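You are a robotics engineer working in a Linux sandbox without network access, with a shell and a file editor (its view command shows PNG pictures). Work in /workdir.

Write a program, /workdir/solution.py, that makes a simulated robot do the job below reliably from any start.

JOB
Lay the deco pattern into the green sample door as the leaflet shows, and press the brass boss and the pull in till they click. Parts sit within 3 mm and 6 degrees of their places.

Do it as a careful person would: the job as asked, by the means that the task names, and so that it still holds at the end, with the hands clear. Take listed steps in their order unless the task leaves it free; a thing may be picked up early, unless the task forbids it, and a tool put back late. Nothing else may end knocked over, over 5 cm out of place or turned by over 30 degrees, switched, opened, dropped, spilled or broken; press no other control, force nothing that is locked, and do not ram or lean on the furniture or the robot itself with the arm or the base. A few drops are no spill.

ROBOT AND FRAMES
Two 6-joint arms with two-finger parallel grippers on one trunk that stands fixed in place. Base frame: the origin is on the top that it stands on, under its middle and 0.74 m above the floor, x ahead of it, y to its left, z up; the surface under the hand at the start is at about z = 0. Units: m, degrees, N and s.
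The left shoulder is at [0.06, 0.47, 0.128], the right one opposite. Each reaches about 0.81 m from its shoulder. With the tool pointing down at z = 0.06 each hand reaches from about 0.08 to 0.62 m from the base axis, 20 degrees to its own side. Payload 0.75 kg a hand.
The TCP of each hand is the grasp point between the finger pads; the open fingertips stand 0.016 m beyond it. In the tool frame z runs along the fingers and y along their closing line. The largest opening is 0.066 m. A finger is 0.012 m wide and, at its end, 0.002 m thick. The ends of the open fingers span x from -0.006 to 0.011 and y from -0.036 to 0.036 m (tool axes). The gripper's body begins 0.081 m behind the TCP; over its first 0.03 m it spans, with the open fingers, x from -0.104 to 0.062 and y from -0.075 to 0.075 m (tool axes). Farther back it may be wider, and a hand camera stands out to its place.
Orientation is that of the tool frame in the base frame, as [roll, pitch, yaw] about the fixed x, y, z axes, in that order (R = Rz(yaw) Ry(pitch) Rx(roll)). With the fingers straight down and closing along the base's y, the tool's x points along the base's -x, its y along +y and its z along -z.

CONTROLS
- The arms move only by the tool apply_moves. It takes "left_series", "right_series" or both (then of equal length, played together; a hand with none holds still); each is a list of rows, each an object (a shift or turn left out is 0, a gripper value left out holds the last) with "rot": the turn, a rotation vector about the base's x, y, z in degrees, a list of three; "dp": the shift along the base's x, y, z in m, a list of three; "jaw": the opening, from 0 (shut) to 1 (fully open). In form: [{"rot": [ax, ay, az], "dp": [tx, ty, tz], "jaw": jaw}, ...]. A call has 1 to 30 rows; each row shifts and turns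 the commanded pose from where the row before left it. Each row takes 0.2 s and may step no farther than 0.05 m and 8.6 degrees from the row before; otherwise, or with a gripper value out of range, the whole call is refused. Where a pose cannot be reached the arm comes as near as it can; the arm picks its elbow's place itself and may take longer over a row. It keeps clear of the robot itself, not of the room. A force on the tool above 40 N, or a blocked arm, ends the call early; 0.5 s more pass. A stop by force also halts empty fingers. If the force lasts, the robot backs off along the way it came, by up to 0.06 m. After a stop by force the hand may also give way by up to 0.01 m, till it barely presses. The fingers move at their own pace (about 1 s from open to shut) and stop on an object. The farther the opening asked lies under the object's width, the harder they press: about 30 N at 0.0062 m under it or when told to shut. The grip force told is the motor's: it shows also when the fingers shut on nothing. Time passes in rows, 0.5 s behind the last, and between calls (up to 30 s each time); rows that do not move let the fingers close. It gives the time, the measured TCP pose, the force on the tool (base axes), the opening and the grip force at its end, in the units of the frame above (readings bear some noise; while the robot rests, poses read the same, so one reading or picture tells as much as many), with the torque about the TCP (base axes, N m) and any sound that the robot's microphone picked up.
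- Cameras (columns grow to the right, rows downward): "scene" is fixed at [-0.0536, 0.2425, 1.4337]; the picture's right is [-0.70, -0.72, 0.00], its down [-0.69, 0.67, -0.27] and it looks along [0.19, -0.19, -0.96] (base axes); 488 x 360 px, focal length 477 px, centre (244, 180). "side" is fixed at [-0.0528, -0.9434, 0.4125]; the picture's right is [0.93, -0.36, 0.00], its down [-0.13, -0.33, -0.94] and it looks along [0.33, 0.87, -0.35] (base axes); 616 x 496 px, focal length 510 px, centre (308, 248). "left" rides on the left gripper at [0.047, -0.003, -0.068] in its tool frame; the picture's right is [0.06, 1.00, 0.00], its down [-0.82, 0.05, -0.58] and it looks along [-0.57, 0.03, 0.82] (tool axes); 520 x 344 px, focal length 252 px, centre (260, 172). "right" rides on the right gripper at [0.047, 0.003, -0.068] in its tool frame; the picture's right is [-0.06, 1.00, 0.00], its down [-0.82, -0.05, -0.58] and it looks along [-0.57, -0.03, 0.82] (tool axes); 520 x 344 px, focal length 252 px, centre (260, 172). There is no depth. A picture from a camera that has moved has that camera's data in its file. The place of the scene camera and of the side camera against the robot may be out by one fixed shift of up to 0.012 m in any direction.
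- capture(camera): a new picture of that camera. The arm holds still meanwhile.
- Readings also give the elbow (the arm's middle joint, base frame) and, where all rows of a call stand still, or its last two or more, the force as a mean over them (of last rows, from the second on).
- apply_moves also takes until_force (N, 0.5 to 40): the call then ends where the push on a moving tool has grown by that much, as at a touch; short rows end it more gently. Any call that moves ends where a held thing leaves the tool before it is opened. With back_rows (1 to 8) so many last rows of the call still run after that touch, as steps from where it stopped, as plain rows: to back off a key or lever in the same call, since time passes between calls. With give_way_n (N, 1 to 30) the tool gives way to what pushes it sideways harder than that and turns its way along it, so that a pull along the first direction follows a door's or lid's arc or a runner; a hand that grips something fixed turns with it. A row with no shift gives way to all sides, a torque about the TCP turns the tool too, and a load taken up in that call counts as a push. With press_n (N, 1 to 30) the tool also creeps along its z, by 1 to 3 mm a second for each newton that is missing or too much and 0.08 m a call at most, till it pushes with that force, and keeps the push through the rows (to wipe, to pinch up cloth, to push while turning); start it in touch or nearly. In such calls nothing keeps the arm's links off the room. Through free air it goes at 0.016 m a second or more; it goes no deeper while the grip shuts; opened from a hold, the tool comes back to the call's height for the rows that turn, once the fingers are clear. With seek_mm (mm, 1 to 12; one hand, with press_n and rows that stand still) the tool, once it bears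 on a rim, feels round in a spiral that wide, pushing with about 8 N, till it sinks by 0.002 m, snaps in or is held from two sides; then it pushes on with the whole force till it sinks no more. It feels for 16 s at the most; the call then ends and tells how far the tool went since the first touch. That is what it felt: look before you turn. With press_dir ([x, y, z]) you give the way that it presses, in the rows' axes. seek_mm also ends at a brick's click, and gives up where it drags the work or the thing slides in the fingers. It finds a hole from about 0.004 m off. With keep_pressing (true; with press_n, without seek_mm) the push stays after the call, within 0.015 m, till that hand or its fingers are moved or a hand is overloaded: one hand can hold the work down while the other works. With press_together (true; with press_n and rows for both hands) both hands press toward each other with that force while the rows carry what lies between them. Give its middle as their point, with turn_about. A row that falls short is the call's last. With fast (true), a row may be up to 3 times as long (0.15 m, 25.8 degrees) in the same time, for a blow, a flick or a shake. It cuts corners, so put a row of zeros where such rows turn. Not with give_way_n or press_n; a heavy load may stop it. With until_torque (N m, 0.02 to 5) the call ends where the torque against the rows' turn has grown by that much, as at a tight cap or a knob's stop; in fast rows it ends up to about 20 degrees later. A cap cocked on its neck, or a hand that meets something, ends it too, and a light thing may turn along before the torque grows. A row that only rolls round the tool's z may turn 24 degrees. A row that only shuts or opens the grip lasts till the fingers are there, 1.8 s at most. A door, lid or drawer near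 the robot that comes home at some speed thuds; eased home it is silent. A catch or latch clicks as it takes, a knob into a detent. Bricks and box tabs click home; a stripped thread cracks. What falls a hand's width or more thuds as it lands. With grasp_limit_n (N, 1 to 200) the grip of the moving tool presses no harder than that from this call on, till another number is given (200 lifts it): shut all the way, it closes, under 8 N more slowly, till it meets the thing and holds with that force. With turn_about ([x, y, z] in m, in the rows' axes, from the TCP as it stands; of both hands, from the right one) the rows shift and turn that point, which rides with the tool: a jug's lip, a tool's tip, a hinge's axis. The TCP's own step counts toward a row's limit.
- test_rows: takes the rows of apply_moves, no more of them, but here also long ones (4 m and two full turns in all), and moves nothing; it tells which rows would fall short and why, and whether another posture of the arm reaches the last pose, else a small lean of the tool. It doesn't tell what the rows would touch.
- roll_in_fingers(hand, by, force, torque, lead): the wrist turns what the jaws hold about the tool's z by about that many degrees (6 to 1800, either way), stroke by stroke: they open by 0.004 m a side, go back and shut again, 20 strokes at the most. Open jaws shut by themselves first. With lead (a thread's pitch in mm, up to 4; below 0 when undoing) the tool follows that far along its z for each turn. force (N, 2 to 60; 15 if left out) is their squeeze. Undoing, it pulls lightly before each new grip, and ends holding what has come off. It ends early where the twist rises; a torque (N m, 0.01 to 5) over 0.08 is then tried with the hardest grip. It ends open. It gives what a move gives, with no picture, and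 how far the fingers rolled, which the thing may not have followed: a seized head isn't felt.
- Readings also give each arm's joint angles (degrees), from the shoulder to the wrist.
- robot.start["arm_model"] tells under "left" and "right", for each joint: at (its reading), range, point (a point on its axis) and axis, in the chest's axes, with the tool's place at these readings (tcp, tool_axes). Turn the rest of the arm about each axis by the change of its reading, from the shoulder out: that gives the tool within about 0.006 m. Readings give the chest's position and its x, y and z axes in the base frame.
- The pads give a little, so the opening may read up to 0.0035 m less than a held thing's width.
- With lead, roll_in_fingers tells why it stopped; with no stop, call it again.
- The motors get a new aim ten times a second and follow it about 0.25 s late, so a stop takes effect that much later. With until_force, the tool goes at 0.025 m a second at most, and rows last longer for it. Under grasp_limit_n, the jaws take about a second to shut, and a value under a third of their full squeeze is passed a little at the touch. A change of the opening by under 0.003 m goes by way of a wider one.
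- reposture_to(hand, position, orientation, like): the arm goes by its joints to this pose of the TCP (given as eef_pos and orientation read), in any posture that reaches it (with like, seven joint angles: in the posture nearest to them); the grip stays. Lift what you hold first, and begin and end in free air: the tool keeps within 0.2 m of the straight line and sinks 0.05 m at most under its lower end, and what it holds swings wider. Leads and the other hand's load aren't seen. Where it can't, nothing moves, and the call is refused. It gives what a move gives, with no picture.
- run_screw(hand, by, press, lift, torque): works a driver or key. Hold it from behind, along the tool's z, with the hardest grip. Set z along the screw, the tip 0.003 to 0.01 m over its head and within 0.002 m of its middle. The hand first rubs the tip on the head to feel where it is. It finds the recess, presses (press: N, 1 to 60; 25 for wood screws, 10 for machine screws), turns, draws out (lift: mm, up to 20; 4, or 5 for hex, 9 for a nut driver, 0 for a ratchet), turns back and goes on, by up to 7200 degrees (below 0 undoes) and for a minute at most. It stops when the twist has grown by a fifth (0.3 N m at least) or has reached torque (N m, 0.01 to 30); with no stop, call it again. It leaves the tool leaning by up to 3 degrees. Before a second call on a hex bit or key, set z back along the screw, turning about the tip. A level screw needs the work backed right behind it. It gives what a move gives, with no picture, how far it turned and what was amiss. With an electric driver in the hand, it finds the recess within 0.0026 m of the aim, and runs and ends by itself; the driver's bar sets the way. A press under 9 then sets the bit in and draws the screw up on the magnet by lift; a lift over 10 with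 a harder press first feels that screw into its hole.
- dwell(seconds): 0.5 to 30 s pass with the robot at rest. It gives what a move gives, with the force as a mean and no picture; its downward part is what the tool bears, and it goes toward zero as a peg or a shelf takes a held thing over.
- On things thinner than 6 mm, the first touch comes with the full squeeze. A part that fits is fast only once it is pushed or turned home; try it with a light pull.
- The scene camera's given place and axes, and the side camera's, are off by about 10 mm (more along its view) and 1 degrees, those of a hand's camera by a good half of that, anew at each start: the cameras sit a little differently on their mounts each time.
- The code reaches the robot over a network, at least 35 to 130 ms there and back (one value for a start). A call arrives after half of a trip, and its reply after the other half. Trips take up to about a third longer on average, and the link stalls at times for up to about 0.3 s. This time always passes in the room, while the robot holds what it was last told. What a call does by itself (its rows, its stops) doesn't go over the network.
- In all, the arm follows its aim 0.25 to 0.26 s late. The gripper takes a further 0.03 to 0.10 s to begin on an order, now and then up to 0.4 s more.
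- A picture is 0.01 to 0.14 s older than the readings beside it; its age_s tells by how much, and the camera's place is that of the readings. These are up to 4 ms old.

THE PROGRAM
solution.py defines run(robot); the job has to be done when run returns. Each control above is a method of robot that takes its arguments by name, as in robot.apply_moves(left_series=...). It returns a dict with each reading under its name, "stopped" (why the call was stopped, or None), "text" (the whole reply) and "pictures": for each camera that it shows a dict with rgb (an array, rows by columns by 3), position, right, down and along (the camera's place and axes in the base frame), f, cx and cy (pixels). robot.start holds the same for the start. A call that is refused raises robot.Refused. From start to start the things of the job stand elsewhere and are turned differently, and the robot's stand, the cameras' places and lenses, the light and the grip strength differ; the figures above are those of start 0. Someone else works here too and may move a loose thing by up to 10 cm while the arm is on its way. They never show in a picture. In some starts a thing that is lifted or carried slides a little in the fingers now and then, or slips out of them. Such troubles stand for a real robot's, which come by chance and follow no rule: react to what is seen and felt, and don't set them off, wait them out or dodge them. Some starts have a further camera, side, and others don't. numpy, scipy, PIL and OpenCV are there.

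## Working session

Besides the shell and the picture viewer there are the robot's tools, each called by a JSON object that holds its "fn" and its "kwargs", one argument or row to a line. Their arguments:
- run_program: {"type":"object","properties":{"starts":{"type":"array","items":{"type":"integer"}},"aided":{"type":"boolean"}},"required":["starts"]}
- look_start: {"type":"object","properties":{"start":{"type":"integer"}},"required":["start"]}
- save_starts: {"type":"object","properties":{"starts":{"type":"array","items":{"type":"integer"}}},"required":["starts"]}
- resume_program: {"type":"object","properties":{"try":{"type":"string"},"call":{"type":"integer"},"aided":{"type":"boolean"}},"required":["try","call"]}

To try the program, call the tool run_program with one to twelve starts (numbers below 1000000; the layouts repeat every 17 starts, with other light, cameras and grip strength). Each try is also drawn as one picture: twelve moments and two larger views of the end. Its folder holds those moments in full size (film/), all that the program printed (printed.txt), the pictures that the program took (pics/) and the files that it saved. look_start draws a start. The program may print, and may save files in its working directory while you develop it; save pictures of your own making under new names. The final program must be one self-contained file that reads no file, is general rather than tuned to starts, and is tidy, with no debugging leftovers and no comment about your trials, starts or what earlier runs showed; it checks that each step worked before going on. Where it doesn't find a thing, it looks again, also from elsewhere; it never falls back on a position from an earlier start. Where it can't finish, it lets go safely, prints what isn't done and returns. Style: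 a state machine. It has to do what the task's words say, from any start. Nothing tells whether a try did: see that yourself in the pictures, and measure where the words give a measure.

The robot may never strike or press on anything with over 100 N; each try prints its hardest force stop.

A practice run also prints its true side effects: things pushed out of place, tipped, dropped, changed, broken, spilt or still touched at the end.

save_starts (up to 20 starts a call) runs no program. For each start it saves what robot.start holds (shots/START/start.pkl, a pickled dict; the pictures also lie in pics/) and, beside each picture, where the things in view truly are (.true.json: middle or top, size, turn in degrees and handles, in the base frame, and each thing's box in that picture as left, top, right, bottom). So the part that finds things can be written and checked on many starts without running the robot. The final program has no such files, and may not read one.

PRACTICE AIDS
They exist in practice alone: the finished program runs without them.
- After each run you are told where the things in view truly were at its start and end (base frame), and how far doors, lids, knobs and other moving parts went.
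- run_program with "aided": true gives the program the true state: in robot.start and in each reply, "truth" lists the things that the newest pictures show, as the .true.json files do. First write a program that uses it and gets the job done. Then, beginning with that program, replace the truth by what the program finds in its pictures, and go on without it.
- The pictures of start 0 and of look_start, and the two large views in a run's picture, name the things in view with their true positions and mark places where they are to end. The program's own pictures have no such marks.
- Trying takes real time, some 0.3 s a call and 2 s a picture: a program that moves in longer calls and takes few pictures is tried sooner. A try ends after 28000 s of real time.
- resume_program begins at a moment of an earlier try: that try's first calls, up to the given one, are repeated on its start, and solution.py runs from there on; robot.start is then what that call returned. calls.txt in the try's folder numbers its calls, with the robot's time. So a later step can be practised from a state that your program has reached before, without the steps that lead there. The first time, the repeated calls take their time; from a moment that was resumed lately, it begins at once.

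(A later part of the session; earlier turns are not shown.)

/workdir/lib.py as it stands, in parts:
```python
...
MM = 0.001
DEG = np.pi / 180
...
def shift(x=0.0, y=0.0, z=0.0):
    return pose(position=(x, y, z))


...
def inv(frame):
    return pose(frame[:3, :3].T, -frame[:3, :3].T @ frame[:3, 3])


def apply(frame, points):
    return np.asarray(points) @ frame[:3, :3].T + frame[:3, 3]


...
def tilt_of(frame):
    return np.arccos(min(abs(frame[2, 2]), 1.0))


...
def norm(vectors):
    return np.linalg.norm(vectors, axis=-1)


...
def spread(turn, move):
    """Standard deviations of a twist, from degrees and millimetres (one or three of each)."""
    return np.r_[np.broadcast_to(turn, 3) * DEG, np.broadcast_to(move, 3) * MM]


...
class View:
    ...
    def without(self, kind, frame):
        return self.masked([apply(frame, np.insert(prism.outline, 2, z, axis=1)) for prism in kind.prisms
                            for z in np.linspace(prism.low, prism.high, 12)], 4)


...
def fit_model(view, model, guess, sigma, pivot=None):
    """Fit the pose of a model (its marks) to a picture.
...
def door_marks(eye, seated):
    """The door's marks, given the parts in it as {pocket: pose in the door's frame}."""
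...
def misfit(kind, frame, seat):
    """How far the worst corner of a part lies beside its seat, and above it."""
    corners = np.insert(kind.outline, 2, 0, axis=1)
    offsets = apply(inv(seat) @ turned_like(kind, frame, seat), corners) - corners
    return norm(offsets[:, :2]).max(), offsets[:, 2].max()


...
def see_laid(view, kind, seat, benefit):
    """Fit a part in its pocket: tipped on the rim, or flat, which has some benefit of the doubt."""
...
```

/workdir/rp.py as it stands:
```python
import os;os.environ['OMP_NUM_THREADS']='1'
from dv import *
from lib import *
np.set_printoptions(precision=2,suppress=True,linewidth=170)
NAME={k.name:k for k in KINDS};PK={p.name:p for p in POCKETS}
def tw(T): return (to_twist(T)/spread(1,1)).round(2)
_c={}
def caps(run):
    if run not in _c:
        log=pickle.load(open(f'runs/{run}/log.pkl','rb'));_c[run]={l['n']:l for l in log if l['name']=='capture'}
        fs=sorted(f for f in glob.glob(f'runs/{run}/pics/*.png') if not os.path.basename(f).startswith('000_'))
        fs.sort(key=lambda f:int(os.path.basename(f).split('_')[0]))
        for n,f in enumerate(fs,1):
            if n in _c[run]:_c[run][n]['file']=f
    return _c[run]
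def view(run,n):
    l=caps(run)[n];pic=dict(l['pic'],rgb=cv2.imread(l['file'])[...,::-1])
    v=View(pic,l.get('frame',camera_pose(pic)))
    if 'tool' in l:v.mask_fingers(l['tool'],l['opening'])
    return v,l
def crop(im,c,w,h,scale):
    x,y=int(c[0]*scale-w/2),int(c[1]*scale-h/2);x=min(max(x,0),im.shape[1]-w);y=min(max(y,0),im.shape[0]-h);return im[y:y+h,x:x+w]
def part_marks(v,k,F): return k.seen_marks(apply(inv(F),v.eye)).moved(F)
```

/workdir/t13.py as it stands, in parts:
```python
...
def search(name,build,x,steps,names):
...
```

{"fn": "run_program", "kwargs": {
  "starts": [17,30,35,200,201,202,203,204,205,206,207,208],
  "aided": true
}}

```text
start 17: the program ran to its end; ended at 877 s after 591 calls; force stops 0; side effects: none; picture: runs/015_start17/film.png
truly, at the start (base frame, m): gold half ring middle [0.094, 0.189, 0.009], turned 156.0 degrees; gold half ring middle [0.485, -0.242, 0.009], turned 73.0 degrees; long teal arc middle [0.097, -0.315, 0.009], turned 176.0 degrees; long teal arc middle [0.533, 0.232, 0.009], turned 34.0 degrees; long cream arc middle [0.405, 0.355, 0.009], turned 67.0 degrees; long cream arc middle [0.536, -0.371, 0.009], turned 173.0 degrees; short green arc middle [0.298, 0.187, 0.009], turned 29.0 degrees; short green arc middle [0.201, 0.312, 0.009], turned -152.0 degrees; short green arc middle [0.293, -0.346, 0.009], turned -94.0 degrees; short green arc middle [0.214, -0.354, 0.009], turned 103.0 degrees; orange diamond middle [0.192, 0.16, 0.009], turned -175.0 degrees; orange diamond middle [0.351, -0.499, 0.009], turned -90.0 degrees; round brass boss middle [0.432, 0.072, 0.011], turned -72.0 degrees; brass tab pull middle [0.471, -0.071, 0.015], turned -1.0 degrees; sample door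 middle [0.25, -0.09, 0.012], turned -90.0 degrees; leaflet middle [0.652, -0.083, 0.133], turned -88.0 degrees
truly, at the end (base frame, m): gold half ring middle [0.25, -0.06, 0.025], turned 0.0 degrees; gold half ring middle [0.25, -0.121, 0.025], turned -180.0 degrees; long teal arc middle [0.325, -0.091, 0.025], turned -90.0 degrees; long teal arc middle [0.175, -0.089, 0.025], turned 90.0 degrees; long cream arc middle [0.249, -0.015, 0.025], turned 0.0 degrees; long cream arc middle [0.25, -0.166, 0.025], turned 180.0 degrees; short green arc middle [0.169, 0.037, 0.025], turned -135.0 degrees; short green arc middle [0.331, 0.037, 0.025], turned 135.0 degrees; short green arc middle [0.168, -0.217, 0.025], turned -45.0 degrees; short green arc middle [0.331, -0.217, 0.025], turned 45.0 degrees; orange diamond middle [0.25, 0.046, 0.025], turned -90.0 degrees; orange diamond middle [0.25, -0.226, 0.025], turned -90.0 degrees; round brass boss middle [0.25, -0.09, 0.027], turned -71.0 degrees; brass tab pull middle [0.363, -0.142, 0.031], turned 90.0 degrees
The pattern is complete.

start 30: the program ran to its end; ended at 798 s after 550 calls; force stops 0; side effects: none; picture: runs/015_start30/film.png
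truly, at the start (base frame, m): gold half ring middle [0.254, 0.273, 0.009], turned -81.0 degrees; gold half ring middle [0.422, -0.317, 0.009], turned -85.0 degrees; long teal arc middle [0.072, -0.265, 0.009], turned 135.0 degrees; long teal arc middle [0.44, 0.311, 0.009], turned 90.0 degrees; long cream arc middle [0.606, 0.291, 0.009], turned 123.0 degrees; long cream arc middle [0.525, -0.324, 0.009], turned 142.0 degrees; short green arc middle [0.496, 0.15, 0.009], turned 69.0 degrees; short green arc middle [0.02, 0.126, 0.009], turned -172.0 degrees; short green arc middle [0.508, -0.027, 0.009], turned -171.0 degrees; short green arc middle [0.24, -0.326, 0.009], turned -25.0 degrees; orange diamond middle [0.349, 0.325, 0.009], turned -17.0 degrees; orange diamond middle [0.228, -0.408, 0.009], turned 124.0 degrees; round brass boss middle [0.258, 0.373, 0.011], turned 44.0 degrees; brass tab pull middle [0.33, -0.52, 0.015], turned -66.0 degrees; sample door middle [0.3, 0.01, 0.012], turned -90.0 degrees; leaflet middle [0.698, -0.04, 0.133], turned -95.0 degrees
truly, at the end (base frame, m): gold half ring middle [0.299, 0.041, 0.025], turned 0.0 degrees; gold half ring middle [0.3, -0.021, 0.025], turned 180.0 degrees; long teal arc middle [0.224, 0.009, 0.025], turned 90.0 degrees; long teal arc middle [0.375, 0.01, 0.025], turned -90.0 degrees; long cream arc middle [0.299, 0.085, 0.025], turned 0.0 degrees; long cream arc middle [0.3, -0.066, 0.025], turned 180.0 degrees; short green arc middle [0.381, 0.137, 0.025], turned 135.0 degrees; short green arc middle [0.218, 0.137, 0.025], turned -135.0 degrees; short green arc middle [0.218, -0.117, 0.025], turned -45.0 degrees; short green arc middle [0.381, -0.117, 0.025], turned 46.0 degrees; orange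 diamond middle [0.299, 0.145, 0.025], turned -90.0 degrees; orange diamond middle [0.3, -0.125, 0.025], turned 90.0 degrees; round brass boss middle [0.3, 0.01, 0.027], turned 15.0 degrees; brass tab pull middle [0.413, -0.042, 0.031], turned 90.0 degrees; right-hand model door middle [0.374, -0.94, 0.042], turned -90.0 degrees
The pattern is complete.

start 35: the program ran to its end; ended at 842 s after 556 calls; force stops 0; side effects: none; picture: runs/015_start35/film.png
truly, at the start (base frame, m): gold half ring middle [0.081, 0.134, 0.009], turned -156.0 degrees; gold half ring middle [0.566, -0.217, 0.009], turned 30.0 degrees; long teal arc middle [0.25, -0.288, 0.009], turned -157.0 degrees; long teal arc middle [0.445, 0.484, 0.009], turned -163.0 degrees; long cream arc middle [0.364, 0.283, 0.009], turned 93.0 degrees; long cream arc middle [0.497, -0.013, 0.009], turned -117.0 degrees; short green arc middle [0.476, 0.18, 0.009], turned -124.0 degrees; short green arc middle [0.236, 0.396, 0.009], turned -79.0 degrees; short green arc middle [0.443, -0.231, 0.009], turned 156.0 degrees; short green arc middle [0.362, -0.398, 0.009], turned 74.0 degrees; orange diamond middle [0.056, 0.246, 0.009], turned -170.0 degrees; orange diamond middle [0.515, -0.348, 0.009], turned -176.0 degrees; round brass boss middle [0.414, 0.41, 0.011], turned -180.0 degrees; brass tab pull middle [0.478, -0.166, 0.015], turned -89.0 degrees; sample door middle [0.3, 0.01, 0.012], turned -90.0 degrees; leaflet middle [0.682, 0.115, 0.133], turned -97.0 degrees
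truly, at the end (base frame, m): gold half ring middle [0.3, 0.041, 0.025], turned 0.0 degrees; gold half ring middle [0.3, -0.02, 0.025], turned -180.0 degrees; long teal arc middle [0.375, 0.01, 0.025], turned -90.0 degrees; long teal arc middle [0.225, 0.011, 0.025], turned 90.0 degrees; long cream arc middle [0.299, 0.086, 0.025], turned 0.0 degrees; long cream arc middle [0.3, -0.065, 0.025], turned 180.0 degrees; short green arc middle [0.381, 0.137, 0.025], turned 134.0 degrees; short green arc middle [0.218, 0.137, 0.025], turned -135.0 degrees; short green arc middle [0.219, -0.117, 0.025], turned -45.0 degrees; short green arc middle [0.381, -0.117, 0.025], turned 45.0 degrees; orange diamond middle [0.299, 0.145, 0.025], turned -90.0 degrees; orange diamond middle [0.3, -0.125, 0.025], turned -90.0 degrees; round brass boss middle [0.3, 0.01, 0.027], turned 151.0 degrees; brass tab pull middle [0.414, -0.042, 0.031], turned -91.0 degrees
The pattern is complete.

start 200: the program ran to its end; ended at 537 s after 400 calls; force stops 0; side effects: none; picture: runs/015_start200/film.png
truly, at the start (base frame, m): gold half ring middle [0.254, 0.273, 0.009], turned -81.0 degrees; gold half ring middle [0.422, -0.317, 0.009], turned -85.0 degrees; long teal arc middle [0.072, -0.265, 0.009], turned 135.0 degrees; long teal arc middle [0.44, 0.311, 0.009], turned 90.0 degrees; long cream arc middle [0.607, 0.291, 0.009], turned 123.0 degrees; long cream arc middle [0.525, -0.324, 0.009], turned 142.0 degrees; short green arc middle [0.496, 0.15, 0.009], turned 69.0 degrees; short green arc middle [0.02, 0.126, 0.009], turned -172.0 degrees; short green arc middle [0.508, -0.027, 0.009], turned -171.0 degrees; short green arc middle [0.24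, -0.327, 0.009], turned -25.0 degrees; orange diamond middle [0.349, 0.325, 0.009], turned -17.0 degrees; orange diamond middle [0.227, -0.408, 0.009], turned 124.0 degrees; round brass boss middle [0.258, 0.373, 0.011], turned 44.0 degrees; brass tab pull middle [0.33, -0.52, 0.015], turned -66.0 degrees; sample door middle [0.3, 0.01, 0.012], turned -90.0 degrees
truly, at the end (base frame, m): gold half ring middle [0.299, 0.041, 0.025], turned 0.0 degrees; gold half ring middle [0.422, -0.317, 0.009], turned -85.0 degrees; long teal arc middle [0.072, -0.265, 0.009], turned 135.0 degrees; long teal arc middle [0.375, 0.01, 0.025], turned -90.0 degrees; long cream arc middle [0.607, 0.291, 0.009], turned 123.0 degrees; long cream arc middle [0.525, -0.324, 0.009], turned 142.0 degrees; short green arc middle [0.381, 0.137, 0.025], turned 135.0 degrees; short green arc middle [0.219, 0.137, 0.025], turned -135.0 degrees; short green arc middle [0.508, -0.027, 0.009], turned -171.0 degrees; short green arc middle [0.24, -0.327, 0.009], turned -25.0 degrees; orange diamond middle [0.299, 0.145, 0.025], turned -90.0 degrees; orange diamond middle [0.299, -0.125, 0.025], turned 90.0 degrees; round brass boss middle [0.258, 0.373, 0.011], turned 44.0 degrees; brass tab pull middle [0.33, -0.52, 0.015], turned -66.0 degrees; right-hand model door middle [0.374, -0.94, 0.042], turned -90.0 degrees
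Not done: round brass boss (middle), gold half ring (right), long teal arc (near), long cream arc (left), long cream arc (right), short green arc (far right), short green arc (near right), brass tab pull (far edge)

start 201: the program ran to its end; ended at 639 s after 454 calls; force stops 0; side effects: none; picture: runs/015_start201/film.png
truly, at the start (base frame, m): gold half ring middle [0.538, 0.397, 0.009], turned 93.0 degrees; gold half ring middle [0.537, -0.436, 0.009], turned 79.0 degrees; long teal arc middle [0.261, -0.41, 0.009], turned -75.0 degrees; long teal arc middle [0.258, 0.42, 0.009], turned -165.0 degrees; long cream arc middle [0.353, 0.311, 0.009], turned 86.0 degrees; long cream arc middle [0.375, -0.434, 0.009], turned -14.0 degrees; short green arc middle [0.239, 0.197, 0.009], turned 141.0 degrees; short green arc middle [0.524, 0.267, 0.009], turned 24.0 degrees; short green arc middle [0.509, -0.058, 0.009], turned 170.0 degrees; short green arc middle [0.393, -0.53, 0.009], turned 95.0 degrees; orange diamond middle [0.505, 0.074, 0.009], turned 119.0 degrees; orange diamond middle [0.497, -0.231, 0.009], turned -119.0 degrees; round brass boss middle [0.423, 0.19, 0.011], turned -89.0 degrees; brass tab pull middle [0.464, -0.34, 0.015], turned -84.0 degrees; sample door middle [0.3, -0.09, 0.012], turned -90.0 degrees
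truly, at the end (base frame, m): gold half ring middle [0.538, 0.397, 0.009], turned 93.0 degrees; gold half ring middle [0.3, -0.121, 0.025], turned -180.0 degrees; long teal arc middle [0.261, -0.41, 0.009], turned -75.0 degrees; long teal arc middle [0.258, 0.42, 0.009], turned -165.0 degrees; long cream arc middle [0.353, 0.311, 0.009], turned 86.0 degrees; long cream arc middle [0.299, -0.015, 0.025], turned 0.0 degrees; short green arc middle [0.239, 0.197, 0.009], turned 141.0 degrees; short green arc middle [0.524, 0.267, 0.009], turned 24.0 degrees; short green arc middle [0.381, -0.217, 0.025], turned 45.0 degrees; short green arc middle [0.219, -0.217, 0.025], turned -45.0 degrees; orange diamond middle [0.3, 0.045, 0.025], turned 90.0 degrees; orange diamond middle [0.299, -0.225, 0.025], turned -90.0 degrees; round brass boss middle [0.423, 0.19, 0.011], turned -89.0 degrees; brass tab pull middle [0.464, -0.34, 0.015], turned -84.0 degrees
Not done: round brass boss (middle), gold half ring (left), long teal arc (far), long teal arc (near), long cream arc (right), short green arc (far left), short green arc (near left), brass tab pull (far edge)

start 202: the program ran to its end; ended at 690 s after 460 calls; force stops 0; side effects: none; picture: runs/015_start202/film.png
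truly, at the start (base frame, m): gold half ring middle [0.518, 0.046, 0.009], turned -65.0 degrees; gold half ring middle [0.417, -0.45, 0.009], turned -76.0 degrees; long teal arc middle [0.14, -0.259, 0.009], turned -9.0 degrees; long teal arc middle [0.536, 0.341, 0.009], turned 68.0 degrees; long cream arc middle [0.349, 0.312, 0.009], turned -55.0 degrees; long cream arc middle [0.34, -0.317, 0.009], turned 89.0 degrees; short green arc middle [0.163, 0.274, 0.009], turned 47.0 degrees; short green arc middle [0.395, 0.441, 0.009], turned 131.0 degrees; short green arc middle [0.519, -0.395, 0.009], turned 119.0 degrees; short green arc middle [0.318, -0.495, 0.009], turned 127.0 degrees; orange diamond middle [0.222, 0.447, 0.009], turned 12.0 degrees; orange diamond middle [0.244, -0.409, 0.009], turned 111.0 degrees; round brass boss middle [0.304, 0.218, 0.011], turned -91.0 degrees; brass tab pull middle [0.442, -0.286, 0.015], turned 99.0 degrees; sample door middle [0.3, 0.01, 0.012], turned -90.0 degrees; leaflet middle [0.703, 0.063, 0.133], turned -91.0 degrees
truly, at the end (base frame, m): gold half ring middle [0.498, 0.0, 0.009], turned -69.0 degrees; gold half ring middle [0.3, 0.041, 0.025], turned 0.0 degrees; long teal arc middle [0.225, 0.011, 0.025], turned 89.0 degrees; long teal arc middle [0.536, 0.341, 0.009], turned 68.0 degrees; long cream arc middle [0.349, 0.312, 0.009], turned -55.0 degrees; long cream arc middle [0.34, -0.317, 0.009], turned 89.0 degrees; short green arc middle [0.218, 0.137, 0.025], turned -135.0 degrees; short green arc middle [0.381, 0.137, 0.025], turned 135.0 degrees; short green arc middle [0.519, -0.395, 0.009], turned 119.0 degrees; short green arc middle [0.318, -0.495, 0.009], turned 127.0 degrees; orange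 diamond middle [0.299, 0.145, 0.025], turned 90.0 degrees; orange diamond middle [0.299, -0.125, 0.025], turned 90.0 degrees; round brass boss middle [0.304, 0.218, 0.011], turned -91.0 degrees; brass tab pull middle [0.442, -0.286, 0.015], turned 99.0 degrees
Not done: round brass boss (middle), gold half ring (right), long teal arc (far), long cream arc (left), long cream arc (right), short green arc (far right), short green arc (near right), brass tab pull (far edge)

start 203: the program ran to its end; ended at 698 s after 489 calls; force stops 0; side effects: none; picture: runs/015_start203/film.png
truly, at the start (base frame, m): gold half ring middle [0.155, 0.188, 0.009], turned 161.0 degrees; gold half ring middle [0.514, -0.586, 0.009], turned -2.0 degrees; long teal arc middle [0.281, -0.359, 0.009], turned 37.0 degrees; long teal arc middle [0.533, 0.189, 0.009], turned -105.0 degrees; long cream arc middle [0.508, -0.11, 0.009], turned 71.0 degrees; long cream arc middle [0.534, -0.423, 0.009], turned 170.0 degrees; short green arc middle [0.396, 0.363, 0.009], turned -84.0 degrees; short green arc middle [0.329, 0.228, 0.009], turned 169.0 degrees; short green arc middle [0.364, -0.588, 0.009], turned 139.0 degrees; short green arc middle [0.591, -0.294, 0.009], turned 73.0 degrees; orange diamond middle [0.108, 0.33, 0.009], turned -43.0 degrees; orange diamond middle [0.406, -0.45, 0.009], turned 149.0 degrees; round brass boss middle [0.465, 0.439, 0.011], turned -172.0 degrees; brass tab pull middle [0.516, -0.234, 0.015], turned 11.0 degrees; sample door middle [0.3, -0.09, 0.012], turned -90.0 degrees
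truly, at the end (base frame, m): gold half ring middle [0.155, 0.188, 0.009], turned 161.0 degrees; gold half ring middle [0.299, -0.121, 0.025], turned 180.0 degrees; long teal arc middle [0.281, -0.359, 0.009], turned 37.0 degrees; long teal arc middle [0.533, 0.189, 0.009], turned -105.0 degrees; long cream arc middle [0.508, -0.11, 0.009], turned 71.0 degrees; long cream arc middle [0.299, -0.165, 0.025], turned 180.0 degrees; short green arc middle [0.396, 0.363, 0.009], turned -84.0 degrees; short green arc middle [0.329, 0.228, 0.009], turned 169.0 degrees; short green arc middle [0.218, -0.217, 0.025], turned -45.0 degrees; short green arc middle [0.381, -0.217, 0.025], turned 45.0 degrees; orange diamond middle [0.3, 0.046, 0.025], turned -90.0 degrees; orange diamond middle [0.3, -0.226, 0.025], turned 90.0 degrees; round brass boss middle [0.465, 0.439, 0.011], turned -172.0 degrees; brass tab pull middle [0.516, -0.234, 0.015], turned 11.0 degrees
Not done: round brass boss (middle), gold half ring (left), long teal arc (far), long teal arc (near), long cream arc (left), short green arc (far left), short green arc (near left), brass tab pull (far edge)

start 204: the program ran to its end; ended at 673 s after 498 calls; force stops 0; side effects: none; picture: runs/015_start204/film.png
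truly, at the start (base frame, m): gold half ring middle [0.094, 0.189, 0.009], turned 156.0 degrees; gold half ring middle [0.485, -0.242, 0.009], turned 73.0 degrees; long teal arc middle [0.097, -0.315, 0.009], turned 176.0 degrees; long teal arc middle [0.533, 0.232, 0.009], turned 34.0 degrees; long cream arc middle [0.405, 0.355, 0.009], turned 67.0 degrees; long cream arc middle [0.536, -0.371, 0.009], turned 173.0 degrees; short green arc middle [0.298, 0.187, 0.009], turned 29.0 degrees; short green arc middle [0.201, 0.312, 0.009], turned -152.0 degrees; short green arc middle [0.293, -0.346, 0.009], turned -94.0 degrees; short green arc middle [0.214, -0.354, 0.009], turned 103.0 degrees; orange diamond middle [0.192, 0.16, 0.009], turned -175.0 degrees; orange diamond middle [0.351, -0.499, 0.009], turned -90.0 degrees; round brass boss middle [0.432, 0.072, 0.011], turned -72.0 degrees; brass tab pull middle [0.471, -0.071, 0.015], turned -1.0 degrees; sample door middle [0.25, -0.09, 0.012], turned -90.0 degrees; leaflet middle [0.652, -0.083, 0.133], turned -88.0 degrees
truly, at the end (base frame, m): gold half ring middle [0.094, 0.189, 0.009], turned 156.0 degrees; gold half ring middle [0.249, -0.059, 0.025], turned 0.0 degrees; long teal arc middle [0.097, -0.315, 0.009], turned 176.0 degrees; long teal arc middle [0.324, -0.089, 0.025], turned -90.0 degrees; long cream arc middle [0.405, 0.355, 0.009], turned 67.0 degrees; long cream arc middle [0.536, -0.371, 0.009], turned 173.0 degrees; short green arc middle [0.168, 0.037, 0.025], turned -135.0 degrees; short green arc middle [0.329, 0.038, 0.027], turned 134.0 degrees; short green arc middle [0.293, -0.346, 0.009], turned -94.0 degrees; short green arc middle [0.214, -0.354, 0.009], turned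 103.0 degrees; orange diamond middle [0.249, 0.047, 0.025], turned -90.0 degrees; orange diamond middle [0.249, -0.224, 0.025], turned -90.0 degrees; round brass boss middle [0.432, 0.072, 0.011], turned -72.0 degrees; brass tab pull middle [0.471, -0.071, 0.015], turned -1.0 degrees
Not done: round brass boss (middle), gold half ring (right), long teal arc (near), long cream arc (left), long cream arc (right), short green arc (far right), short green arc (near right), brass tab pull (far edge)

start 205: the program ran to its end; ended at 726 s after 512 calls; force stops 0; side effects: none; picture: runs/015_start205/film.png
truly, at the start (base frame, m): gold half ring middle [0.081, 0.134, 0.009], turned -156.0 degrees; gold half ring middle [0.566, -0.217, 0.009], turned 30.0 degrees; long teal arc middle [0.25, -0.287, 0.009], turned -157.0 degrees; long teal arc middle [0.444, 0.484, 0.009], turned -163.0 degrees; long cream arc middle [0.364, 0.283, 0.009], turned 93.0 degrees; long cream arc middle [0.497, -0.013, 0.009], turned -117.0 degrees; short green arc middle [0.476, 0.181, 0.009], turned -124.0 degrees; short green arc middle [0.236, 0.397, 0.009], turned -79.0 degrees; short green arc middle [0.443, -0.23, 0.009], turned 156.0 degrees; short green arc middle [0.362, -0.398, 0.009], turned 74.0 degrees; orange diamond middle [0.056, 0.246, 0.009], turned -170.0 degrees; orange diamond middle [0.515, -0.348, 0.009], turned -176.0 degrees; round brass boss middle [0.414, 0.41, 0.011], turned -180.0 degrees; brass tab pull middle [0.479, -0.166, 0.015], turned -88.0 degrees; sample door middle [0.3, 0.01, 0.012], turned -90.0 degrees
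truly, at the end (base frame, m): gold half ring middle [0.081, 0.134, 0.009], turned -156.0 degrees; gold half ring middle [0.299, -0.021, 0.025], turned 180.0 degrees; long teal arc middle [0.25, -0.287, 0.009], turned -157.0 degrees; long teal arc middle [0.444, 0.484, 0.009], turned -163.0 degrees; long cream arc middle [0.299, 0.085, 0.025], turned 0.0 degrees; long cream arc middle [0.497, -0.013, 0.009], turned -117.0 degrees; short green arc middle [0.476, 0.181, 0.009], turned -124.0 degrees; short green arc middle [0.236, 0.397, 0.009], turned -79.0 degrees; short green arc middle [0.217, -0.117, 0.025], turned -44.0 degrees; short green arc middle [0.38, -0.117, 0.025], turned 46.0 degrees; orange diamond middle [0.299, 0.145, 0.025], turned -90.0 degrees; orange diamond middle [0.3, -0.125, 0.025], turned -90.0 degrees; round brass boss middle [0.414, 0.41, 0.011], turned -180.0 degrees; brass tab pull middle [0.479, -0.166, 0.015], turned -88.0 degrees
Not done: round brass boss (middle), gold half ring (left), long teal arc (far), long teal arc (near), long cream arc (right), short green arc (far left), short green arc (near left), brass tab pull (far edge)

start 206: the program ran to its end; ended at 655 s after 502 calls; force stops 0; side effects: none; picture: runs/015_start206/film.png
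truly, at the start (base frame, m): gold half ring middle [0.518, 0.349, 0.009], turned 70.0 degrees; gold half ring middle [0.466, -0.472, 0.009], turned -90.0 degrees; long teal arc middle [0.551, -0.382, 0.009], turned 2.0 degrees; long teal arc middle [0.219, 0.464, 0.009], turned -114.0 degrees; long cream arc middle [0.311, 0.359, 0.009], turned 4.0 degrees; long cream arc middle [0.455, -0.214, 0.009], turned -39.0 degrees; short green arc middle [0.355, 0.22, 0.009], turned 111.0 degrees; short green arc middle [0.089, 0.28, 0.009], turned 118.0 degrees; short green arc middle [0.065, -0.314, 0.009], turned -9.0 degrees; short green arc middle [0.2, -0.331, 0.009], turned -178.0 degrees; orange diamond middle [0.01, 0.145, 0.009], turned -58.0 degrees; orange diamond middle [0.283, -0.401, 0.009], turned 141.0 degrees; round brass boss middle [0.458, -0.013, 0.011], turned 69.0 degrees; brass tab pull middle [0.337, -0.319, 0.015], turned 71.0 degrees; sample door middle [0.25, -0.04, 0.012], turned -90.0 degrees; leaflet middle [0.646, -0.096, 0.133], turned -87.0 degrees
truly, at the end (base frame, m): gold half ring middle [0.518, 0.349, 0.009], turned 70.0 degrees; gold half ring middle [0.251, -0.009, 0.025], turned 0.0 degrees; long teal arc middle [0.174, -0.041, 0.025], turned 91.0 degrees; long teal arc middle [0.219, 0.464, 0.009], turned -114.0 degrees; long cream arc middle [0.311, 0.359, 0.009], turned 4.0 degrees; long cream arc middle [0.455, -0.214, 0.009], turned -39.0 degrees; short green arc middle [0.33, 0.088, 0.025], turned 135.0 degrees; short green arc middle [0.168, 0.087, 0.025], turned -135.0 degrees; short green arc middle [0.065, -0.314, 0.009], turned -9.0 degrees; short green arc middle [0.2, -0.331, 0.009], turned -178.0 degrees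; orange diamond middle [0.249, 0.096, 0.025], turned 90.0 degrees; orange diamond middle [0.249, -0.175, 0.025], turned 90.0 degrees; round brass boss middle [0.458, -0.013, 0.011], turned 69.0 degrees; brass tab pull middle [0.337, -0.319, 0.015], turned 71.0 degrees
Not done: round brass boss (middle), gold half ring (right), long teal arc (far), long cream arc (left), long cream arc (right), short green arc (far right), short green arc (near right), brass tab pull (far edge)

start 207: the program ran to its end; ended at 578 s after 412 calls; force stops 0; side effects: none; picture: runs/015_start207/film.png
truly, at the start (base frame, m): gold half ring middle [0.493, 0.276, 0.009], turned 180.0 degrees; gold half ring middle [0.538, -0.378, 0.009], turned 19.0 degrees; long teal arc middle [0.055, -0.175, 0.009], turned 61.0 degrees; long teal arc middle [0.374, 0.293, 0.009], turned -97.0 degrees; long cream arc middle [0.525, 0.117, 0.009], turned -76.0 degrees; long cream arc middle [0.348, -0.249, 0.009], turned -60.0 degrees; short green arc middle [0.464, 0.515, 0.009], turned 85.0 degrees; short green arc middle [0.127, 0.286, 0.009], turned 140.0 degrees; short green arc middle [0.354, -0.422, 0.009], turned 14.0 degrees; short green arc middle [0.478, -0.258, 0.009], turned 91.0 degrees; orange diamond middle [0.194, 0.409, 0.009], turned -50.0 degrees; orange diamond middle [0.223, -0.435, 0.009], turned -42.0 degrees; round brass boss middle [0.494, -0.014, 0.011], turned -26.0 degrees; brass tab pull middle [0.551, 0.008, 0.015], turned 9.0 degrees; sample door middle [0.3, 0.01, 0.012], turned -90.0 degrees
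truly, at the end (base frame, m): gold half ring middle [0.301, -0.021, 0.025], turned -179.0 degrees; gold half ring middle [0.538, -0.378, 0.009], turned 19.0 degrees; long teal arc middle [0.055, -0.175, 0.009], turned 61.0 degrees; long teal arc middle [0.374, 0.293, 0.009], turned -97.0 degrees; long cream arc middle [0.525, 0.117, 0.009], turned -76.0 degrees; long cream arc middle [0.299, -0.065, 0.025], turned 180.0 degrees; short green arc middle [0.464, 0.515, 0.009], turned 85.0 degrees; short green arc middle [0.127, 0.286, 0.009], turned 140.0 degrees; short green arc middle [0.218, -0.117, 0.025], turned -45.0 degrees; short green arc middle [0.381, -0.117, 0.025], turned 46.0 degrees; orange diamond middle [0.299, 0.145, 0.025], turned -90.0 degrees; orange diamond middle [0.3, -0.125, 0.025], turned -90.0 degrees; round brass boss middle [0.494, -0.014, 0.011], turned -26.0 degrees; brass tab pull middle [0.551, 0.008, 0.015], turned 9.0 degrees
Not done: round brass boss (middle), gold half ring (left), long teal arc (far), long teal arc (near), long cream arc (left), short green arc (far left), short green arc (near left), brass tab pull (far edge)

start 208: the program ran to its end; ended at 715 s after 493 calls; force stops 0; side effects: none; picture: runs/015_start208/film.png
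truly, at the start (base frame, m): gold half ring middle [0.058, 0.261, 0.009], turned 93.0 degrees; gold half ring middle [0.268, -0.442, 0.009], turned -19.0 degrees; long teal arc middle [0.319, -0.269, 0.009], turned -52.0 degrees; long teal arc middle [0.544, 0.379, 0.009], turned 100.0 degrees; long cream arc middle [0.331, 0.316, 0.009], turned 100.0 degrees; long cream arc middle [0.506, -0.084, 0.009], turned -60.0 degrees; short green arc middle [0.159, 0.31, 0.009], turned 78.0 degrees; short green arc middle [0.315, 0.475, 0.009], turned -42.0 degrees; short green arc middle [0.167, -0.285, 0.009], turned 123.0 degrees; short green arc middle [0.499, -0.239, 0.009], turned 102.0 degrees; orange diamond middle [0.466, 0.372, 0.009], turned 57.0 degrees; orange diamond middle [0.418, -0.287, 0.009], turned 41.0 degrees; round brass boss middle [0.403, 0.253, 0.011], turned -20.0 degrees; brass tab pull middle [0.513, -0.362, 0.015], turned 177.0 degrees; right-hand model door middle [0.374, -0.94, 0.042], turned -90.0 degrees; left-hand model door middle [0.454, -0.975, 0.042], turned -90.0 degrees
truly, at the end (base frame, m): gold half ring middle [0.299, 0.041, 0.025], turned 0.0 degrees; gold half ring middle [0.268, -0.442, 0.009], turned -19.0 degrees; long teal arc middle [0.374, 0.01, 0.025], turned -90.0 degrees; long teal arc middle [0.544, 0.379, 0.009], turned 100.0 degrees; long cream arc middle [0.331, 0.316, 0.009], turned 100.0 degrees; long cream arc middle [0.506, -0.084, 0.009], turned -60.0 degrees; short green arc middle [0.379, 0.139, 0.027], turned 131.0 degrees; short green arc middle [0.218, 0.137, 0.025], turned -135.0 degrees; short green arc middle [0.167, -0.285, 0.009], turned 123.0 degrees; short green arc middle [0.499, -0.239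, 0.009], turned 102.0 degrees; orange diamond middle [0.3, 0.145, 0.025], turned 90.0 degrees; orange diamond middle [0.299, -0.125, 0.025], turned 89.0 degrees; round brass boss middle [0.403, 0.253, 0.011], turned -20.0 degrees; brass tab pull middle [0.513, -0.362, 0.015], turned 177.0 degrees
Not done: round brass boss (middle), gold half ring (right), long teal arc (near), long cream arc (left), long cream arc (right), short green arc (far right), short green arc (near right), brass tab pull (far edge)
```

```bash
cd /workdir; for s in 200 201 202 203 204 205 206 207 208; do grep -A6 TIPPED runs/015_start$s/notes.txt >/dev/null; python - $s <<'E'
import sys,re
L=open(f'runs/015_start{sys.argv[1]}/notes.txt').read().split('\n')
for i,l in enumerate(L):
    if 'TIPPED' in l:
        o=[]
        for m in L[i+1:i+9]:
            if m.startswith('[choose'):break
            if ' after ' in m or '>>' in m:o.append(m)
        if not re.search(r'25\.\]\), [-\d.]+, 0\)',o[0]):
            print(sys.argv[1]); print('\n'.join(re.sub(r' +',' ',x).replace('clicked False (array','') for x in o))
E
done; grep -c "isn't in" runs/015_*/notes.txt | tr '\n' ' '
```

```text
200
 p50 after [ 0.92 -0.74 -0.26 -0.29 -3.5 3.63] [3.77 4. ] 0.85 0.85 ([299., 37., 30.]), 0.0, 0)
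 p51 after [ 0.35 -0.27 -0.52 0.39 -3.49 3.56] [3.96 3.7 ] 0.82 0.82 ([299., 37., 30.]), 0.0, 0)
>> The gold half ring (left) isn't in yet.
200
 p105 after [ 8.37 -5.36 -0.06 2.77 1.35 -0.29] [3.28 2.22] 0.82 0.73 ([301., 146., 27.]), -89.0, 12)
 p106 after [11.63 -3.48 -0.17 2.38 1.84 1.41] [3.25 4.63] 0.81 0.71 ([301., 146., 27.]), -89.0, 12)
>> The orange diamond (left) isn't in yet.
201
 p64 after [-1.99 1.57 1.19 -2.02 -0.15 2.49] [2.27 4.65] 0.85 0.85 ([298., -15., 27.]), 2.0, 5)
 p65 after [-1.32 2.17 1.82 -1.53 0.35 0.55] [2.54 2.99] 0.84 0.84 ([298., -15., 27.]), 2.0, 5)
>> The long cream arc (left) isn't in yet.
201
 p131 after [-7.82 6.41 0.57 -1.87 -3.14 -1.08] [3.92 1.95] 0.87 0.76 ([297., 43., 27.]), 91.0, 13)
 p132 after [-11.57 5.2 0.59 -1.26 -4.58 -0.57] [5.15 2.63] 0.85 0.72 ([297., 43., 27.]), 91.0, 13)
>> The orange diamond (left) isn't in yet.
202
 p80 after [ 7.17 3.89 -0.82 -1.79 1.17 3.09] [2.66 5.38] 0.77 0.74 ([382., 136., 28.]), 134.0, 9)
 p81 after [ 8.07 3.06 -1.95 0.14 1.23 4.17] [2.56 6.21] 0.78 0.66 ([382., 136., 28.]), 134.0, 9)
>> The short green arc (far left) isn't in yet.
202
 p103 after [-17.35 0.59 -0.17 -1.76 -3.51 2.62] [4.34 9.21] 0.82 0.64 ([219., 138., 29.]), -135.0, 18)
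 p104 after [-15.71 0.72 -1.17 1.52 -3.34 4.37] [ 4.35 10.39] 0.72 0.61 ([219., 138., 29.]), -135.0, 18)
>> The short green arc (near left) isn't in yet.
202
 p127 after [-0.39 -0.28 -0.23 -0.1 3.34 3.72] [3.45 3.85] 0.92 0.92 ([ 299., -122., 30.]), 90.0, 0)
 p128 after [-0.1 -0.17 0.19 0.04 3.32 4.07] [3.41 4.15] 0.89 0.89 ([ 299., -122., 30.]), 90.0, 0)
>> The orange diamond (right) isn't in yet.
203
 p68 after [ 2.39 -1.6 0.76 0.43 0.38 1.73] [1.25 2.99] 0.85 0.85 ([ 299., -165., 27.]), -179.0, 5)
 p69 after [ 5.77 -2.19 0.89 0.7 1.4 3.02] [2.43 4.78] 0.86 0.82 ([ 299., -165., 27.]), -179.0, 5)
>> The long cream arc (right) isn't in yet.
203
 p91 after [-1.23 0.86 0.28 -2.12 2.64 3.25] [3.52 4.13] 0.81 0.81 ([ 220., -213., 30.]), -45.0, 0)
 p92 after [-0.19 0.61 -0.49 -0.85 3.33 4.51] [3.8 4.98] 0.82 0.82 ([ 220., -213., 30.]), -45.0, 0)
>> The short green arc (near right) isn't in yet.
203
 p113 after [-15.18 0.32 0.92 0.19 -2.33 1.1 ] [2.87 6.87] 0.84 0.7 ([ 381., -217., 28.]), 46.0, 17)
 p114 after [-14.79 0.94 0.79 -0.08 -2.43 1.47] [2.88 7.39] 0.82 0.69 ([ 381., -217., 28.]), 46.0, 17)
>> The short green arc (far right) isn't in yet.
203
 p137 after [ 0.43 0.22 0.05 0.54 -2.9 3.79] [2.97 3.91] 0.87 0.87 ([ 300., -228., 30.]), 90.0, 0)
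 p138 after [ 0.21 -0.34 -0.17 0.1 -2.53 4.22] [2.62 4.38] 0.88 0.88 ([ 300., -228., 30.]), 90.0, 0)
>> The orange diamond (right) isn't in yet.
204
 p51 after [ 0.16 -0.39 0.82 -3.18 -2.2 3.92] [4.12 4.19] 0.82 0.82 ([247., -62., 30.]), 1.0, 0)
 p52 after [ 0.28 -0.32 1. -2.46 -1.93 3.35] [3.49 3.54] 0.8 0.8 ([247., -62., 30.]), 1.0, 0)
>> The gold half ring (left) isn't in yet.
204
 p76 after [-13.99 -0.08 1.23 -1.93 -2.67 3.49] [4.09 9.99] 0.8 0.62 ([325., -89., 29.]), -88.0, 15)
 p77 after [-12.74 -0.41 0.99 -1.29 -2.6 3.28] [3.63 9.39] 0.83 0.66 ([325., -89., 29.]), -88.0, 15)
>> The long teal arc (far) isn't in yet.
204
 p99 after [-13.91 -2.48 -1.36 3.21 -2.09 4.65] [ 4.3 11.01] 0.77 0.59 ([167., 35., 28.]), -134.0, 17)
 p100 after [-16.34 -1.45 -0.97 1.29 -2.66 4.65] [ 3.49 11.37] 0.8 0.62 ([167., 35., 28.]), -134.0, 17)
>> The short green arc (near left) isn't in yet.
204
 p123 after [ 4.42 -3.19 -0.89 0.98 1.03 0.78] [2.03 2.6 ] 0.79 0.77 ([330., 38., 27.]), 134.0, 4)
 p124 after [ 0.84 -0.51 -0.45 0.94 -0.17 1.84] [1.04 2.14] 0.71 0.71 ([330., 38., 27.]), 134.0, 4)
>> The short green arc (far left) is in.
204
 p142 after [ 7.99 -2.08 0.28 2.02 1.75 -0.15] [2.86 2.07] 0.85 0.78 ([247., 45., 27.]), -89.0, 12)
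 p143 after [10.33 -5.46 0.05 2.62 1.73 1.27] [3.41 4.13] 0.77 0.61 ([247., 45., 27.]), -89.0, 12)
>> The orange diamond (left) isn't in yet.
205
 p64 after [-5.09 -2.06 -2.13 2.06 -0.47 0.75] [2.98 4.78] 0.9 0.88 ([302., 85., 27.]), -2.0, 6)
 p65 after [-2.77 -1.72 -2.09 0.91 0.27 0. ] [2.46 2.66] 0.88 0.88 ([302., 85., 27.]), -2.0, 6)
>> The long cream arc (left) isn't in yet.
205
 p113 after [-0.44 2.19 0.6 -0.6 -0.05 0.3 ] [0.71 1.95] 0.86 0.86 ([ 381., -117., 27.]), 46.0, 4)
>> The short green arc (far right) is in.
205
 p126 after [ 6.07 5.23 -0.72 -2.5 1.64 1.4 ] [3.27 3.88] 0.9 0.82 ([302., 144., 27.]), -91.0, 12)
 p127 after [11.02 5.16 -0.95 -2.91 3.15 1.58] [4.78 4.62] 0.94 0.79 ([302., 144., 27.]), -91.0, 12)
>> The orange diamond (left) isn't in yet.
206
 p61 after [-6.69 -1.58 -1.04 1.02 -0.86 2.84] [1.94 7.22] 0.87 0.85 ([174., -39., 27.]), 90.0, 5)
 p62 after [-1.82 -2.92 -1.31 2.56 0.57 1.45] [3.06 4.75] 0.84 0.84 ([174., -39., 27.]), 90.0, 5)
>> The long teal arc (near) isn't in yet.
206
 p90 after [ 5.45 -3.95 -0. 1.93 1.14 2.89] [2.46 5.17] 0.88 0.83 ([330., 88., 28.]), 135.0, 7)
 p91 after [ 6.74 -3.39 0.2 0.43 1.5 2. ] [1.76 3.99] 0.83 0.76 ([330., 88., 28.]), 135.0, 7)
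>> The short green arc (far left) isn't in yet.
206
 p114 after [-11.79 -1.19 -2.96 2.48 -1.19 0.37] [3.72 5.41] 0.91 0.8 ([167., 84., 28.]), -138.0, 12)
 p115 after [-11.5 -1.63 -2.51 1.56 -0.7 0.62] [2.54 5.74] 0.83 0.76 ([167., 84., 28.]), -138.0, 12)
>> The short green arc (near left) isn't in yet.
206
 p135 after [-10.41 6.06 5.15 -2.26 -2.1 1.64] [4.7 4.69] 0.94 0.72 ([ 248., -175., 27.]), 96.0, 13)
 p136 after [-11.1 4.42 4.76 -0.91 -1.7 0.81] [3.8 3.83] 0.86 0.66 ([ 248., -175., 27.]), 96.0, 13)
>> The orange diamond (right) isn't in yet.
206
 p157 after [-10.06 -6.45 -1.1 2.53 -2.48 0.5 ] [4.05 3.56] 0.93 0.72 ([247., 97., 27.]), 88.0, 13)
 p158 after [-9.74 -5.96 -0.91 1.9 -1.7 0.81] [3. 3.64] 0.89 0.67 ([247., 97., 27.]), 88.0, 13)
>> The orange diamond (left) isn't in yet.
207
 p75 after [-16.07 -1.03 -0.53 2.22 -2.85 2.88] [4.01 9.28] 0.83 0.74 ([ 383., -115., 28.]), 45.0, 17)
 p76 after [-14.26 -1.66 0.44 1.57 -1.86 2.12] [2.76 8.11] 0.85 0.72 ([ 383., -115., 28.]), 45.0, 17)
>> The short green arc (far right) isn't in yet.
207
 p114 after [-8.98 5.34 2.61 -1.8 -2. 1.18] [3.45 3.78] 0.89 0.74 ([ 299., -125., 27.]), -87.0, 12)
 p115 after [-10.07 5.78 2.3 -1.77 -1.65 2.07] [3.18 4.87] 0.9 0.73 ([ 299., -125., 27.]), -87.0, 12)
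>> The orange diamond (right) isn't in yet.
208
 p50 after [0.36 0.76 0.72 2.03 0.8 3.45] [2.82 3.95] 0.89 0.89 ([303., 41., 30.]), 1.0, 0)
 p51 after [0.18 0.13 0.91 1.82 0.63 3.77] [2.74 3.83] 0.87 0.87 ([303., 41., 30.]), 1.0, 0)
>> The gold half ring (left) isn't in yet.
208
 p79 after [ 0.29 0.38 -0.12 0.19 3.56 3.42] [3.69 3.75] 0.85 0.85 ([378., 9., 30.]), -90.0, 0)
 p80 after [ 0.18 0.16 -0.02 0.51 3.41 4.19] [3.47 4.32] 0.83 0.83 ([378., 9., 30.]), -90.0, 0)
>> The long teal arc (far) isn't in yet.
208
 p102 after [-0.3 -2.05 -1.09 1.67 -0.21 2.53] [1.88 4.06] 0.86 0.86 ([218., 135., 27.]), -136.0, 4)
 p103 after [ 0.68 -3.26 -1.25 1.81 0.09 2.7 ] [2.06 4.98] 0.87 0.87 ([218., 135., 27.]), -136.0, 4)
>> The short green arc (near left) isn't in yet.
208
 p124 after [-0.73 -0.23 -4.57 3.16 0. -2.41] [ 4.33 -2.02] 0.84 0.84 ([379., 139., 27.]), 131.0, 6)
 p125 after [-0.1 -2.83 -3.44 1.67 0.24 -0.13] [3.08 1.93] 0.79 0.79 ([379., 139., 27.]), 131.0, 6)
>> The short green arc (far left) is in.
208
 p149 after [-6.53 -1.86 -0.98 -0.4 -1.24 0.6 ] [1.71 2.41] 0.85 0.79 ([301., 146., 27.]), 92.0, 12)
 p150 after [-8.67 5.38 0.41 -3.29 -1.11 1.17] [3.75 3.71] 0.81 0.71 ([301., 146., 27.]), 92.0, 12)
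>> The orange diamond (left) isn't in yet.
runs/015_start17/notes.txt:0 runs/015_start200/notes.txt:2 runs/015_start201/notes.txt:3 runs/015_start202/notes.txt:3 runs/015_start203/notes.txt:4 runs/015_start204/notes.txt:4 runs/015_start205/notes.txt:3 runs/015_start206/notes.txt:5 runs/015_start207/notes.txt:2 runs/015_start208/notes.txt:4 runs/015_start30/notes.txt:0 runs/015_start35/notes.txt:0 
```

```bash
cd /workdir; cat > t46.py <<'E'
from rp import *
import lib,glob,sys
from multiprocessing import Pool
def one(run):
    c=caps(run);R=[];first=0
    for n,l in c.items():
        if l['state']=='check' and not NAME[l['plan']['kind']].clicks:
            first=first if c[n-1]['state']=='check' and c[n-1]['plan']['pocket']==l['plan']['pocket'] else n
            if n-first>1: continue
            k=NAME[l['plan']['kind']]
            v,l2=view(run,n); door=l['door']; seated={PK[k]:f for k,f in l['seated'].items()}
            seat=door@inv(l['roomdoor'])@l['plan']['goal']
            f=fit_model(v.without(k,seat),door_marks(apply(inv(door),v.eye),seated),door,spread(.7,2.5),shift(*l['tool'][:3,3])); seat=f.frame@inv(l['roomdoor'])@l['plan']['goal']
            f1=see_laid(v,k,seat,(.01,.04)[n-first])
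            t=[t for t in l['r'].get('truth') or [] if t['name']==k.name and norm(t['centre'][:2]-seat[:2,3])<.03]
            if t:R.append((run,n,n-first,k.name.split()[-2],round(f1.quality,2),round(tilt_of(inv(seat)@f1.frame)/DEG,1),*(np.array(misfit(k,f1.frame,seat))/MM).round(1).tolist(),t[0]['centre'][2],t[0].get('tilt')))
    return R
runs=[d[5:] for d in sorted(glob.glob('runs/01[35]_*')) if d!='runs/013_start35']
R=sum(Pool(2).map(one,runs),[])
pickle.dump(R,open('/tmp/t46.pkl','wb'))
for i in(0,1):
    G=np.array([r[4:8] for r in R if r[2]==i and r[-1]==0 and r[-2]<.026]);print(i,len(G));print(np.percentile(G,[0,50,80,90,95,98,100],axis=0).T)
    B=np.array([r[4:8] for r in R if r[2]==i and r[-2]>.026]);B=B[B[:,1]<5];print(B[np.argsort(B[:,3])][:7].tolist())
E
python t46.py
```

```text
0 243
[[ 0.72  0.85  0.89  0.91  0.93  0.94  0.97]
 [ 0.    0.6   1.1   4.4   5.8   7.3   9.5 ]
 [ 0.1   0.9   1.6   1.9   2.1   2.82  3.4 ]
 [-3.5  -0.6   0.2   0.78  1.39  2.    2.2 ]]
[[0.85, 1.9, 0.6, 1.2], [0.84, 1.9, 3.0, 2.1], [0.79, 3.0, 1.6, 2.7], [0.92, 0.5, 3.5, 3.6], [0.88, 0.4, 3.6, 3.9], [0.89, 1.1, 2.7, 3.9], [0.87, 2.1, 1.9, 4.0]]
1 34
[[ 0.76  0.83  0.86  0.88  0.9   0.9   0.91]
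 [ 0.1   0.6   0.8   0.97  1.14  1.47  1.6 ]
 [ 0.4   1.25  1.54  1.97  2.23  2.37  2.5 ]
 [-1.3  -0.05  1.6   1.7   1.87  2.    2.  ]]
[[0.8, 3.0, 2.6, 1.5], [0.79, 2.7, 2.9, 2.0], [0.88, 3.0, 2.5, 2.5], [0.82, 1.9, 0.6, 2.8], [0.81, 2.2, 1.1, 2.9], [0.84, 2.6, 2.5, 2.9], [0.72, 2.3, 0.3, 3.3]]
```

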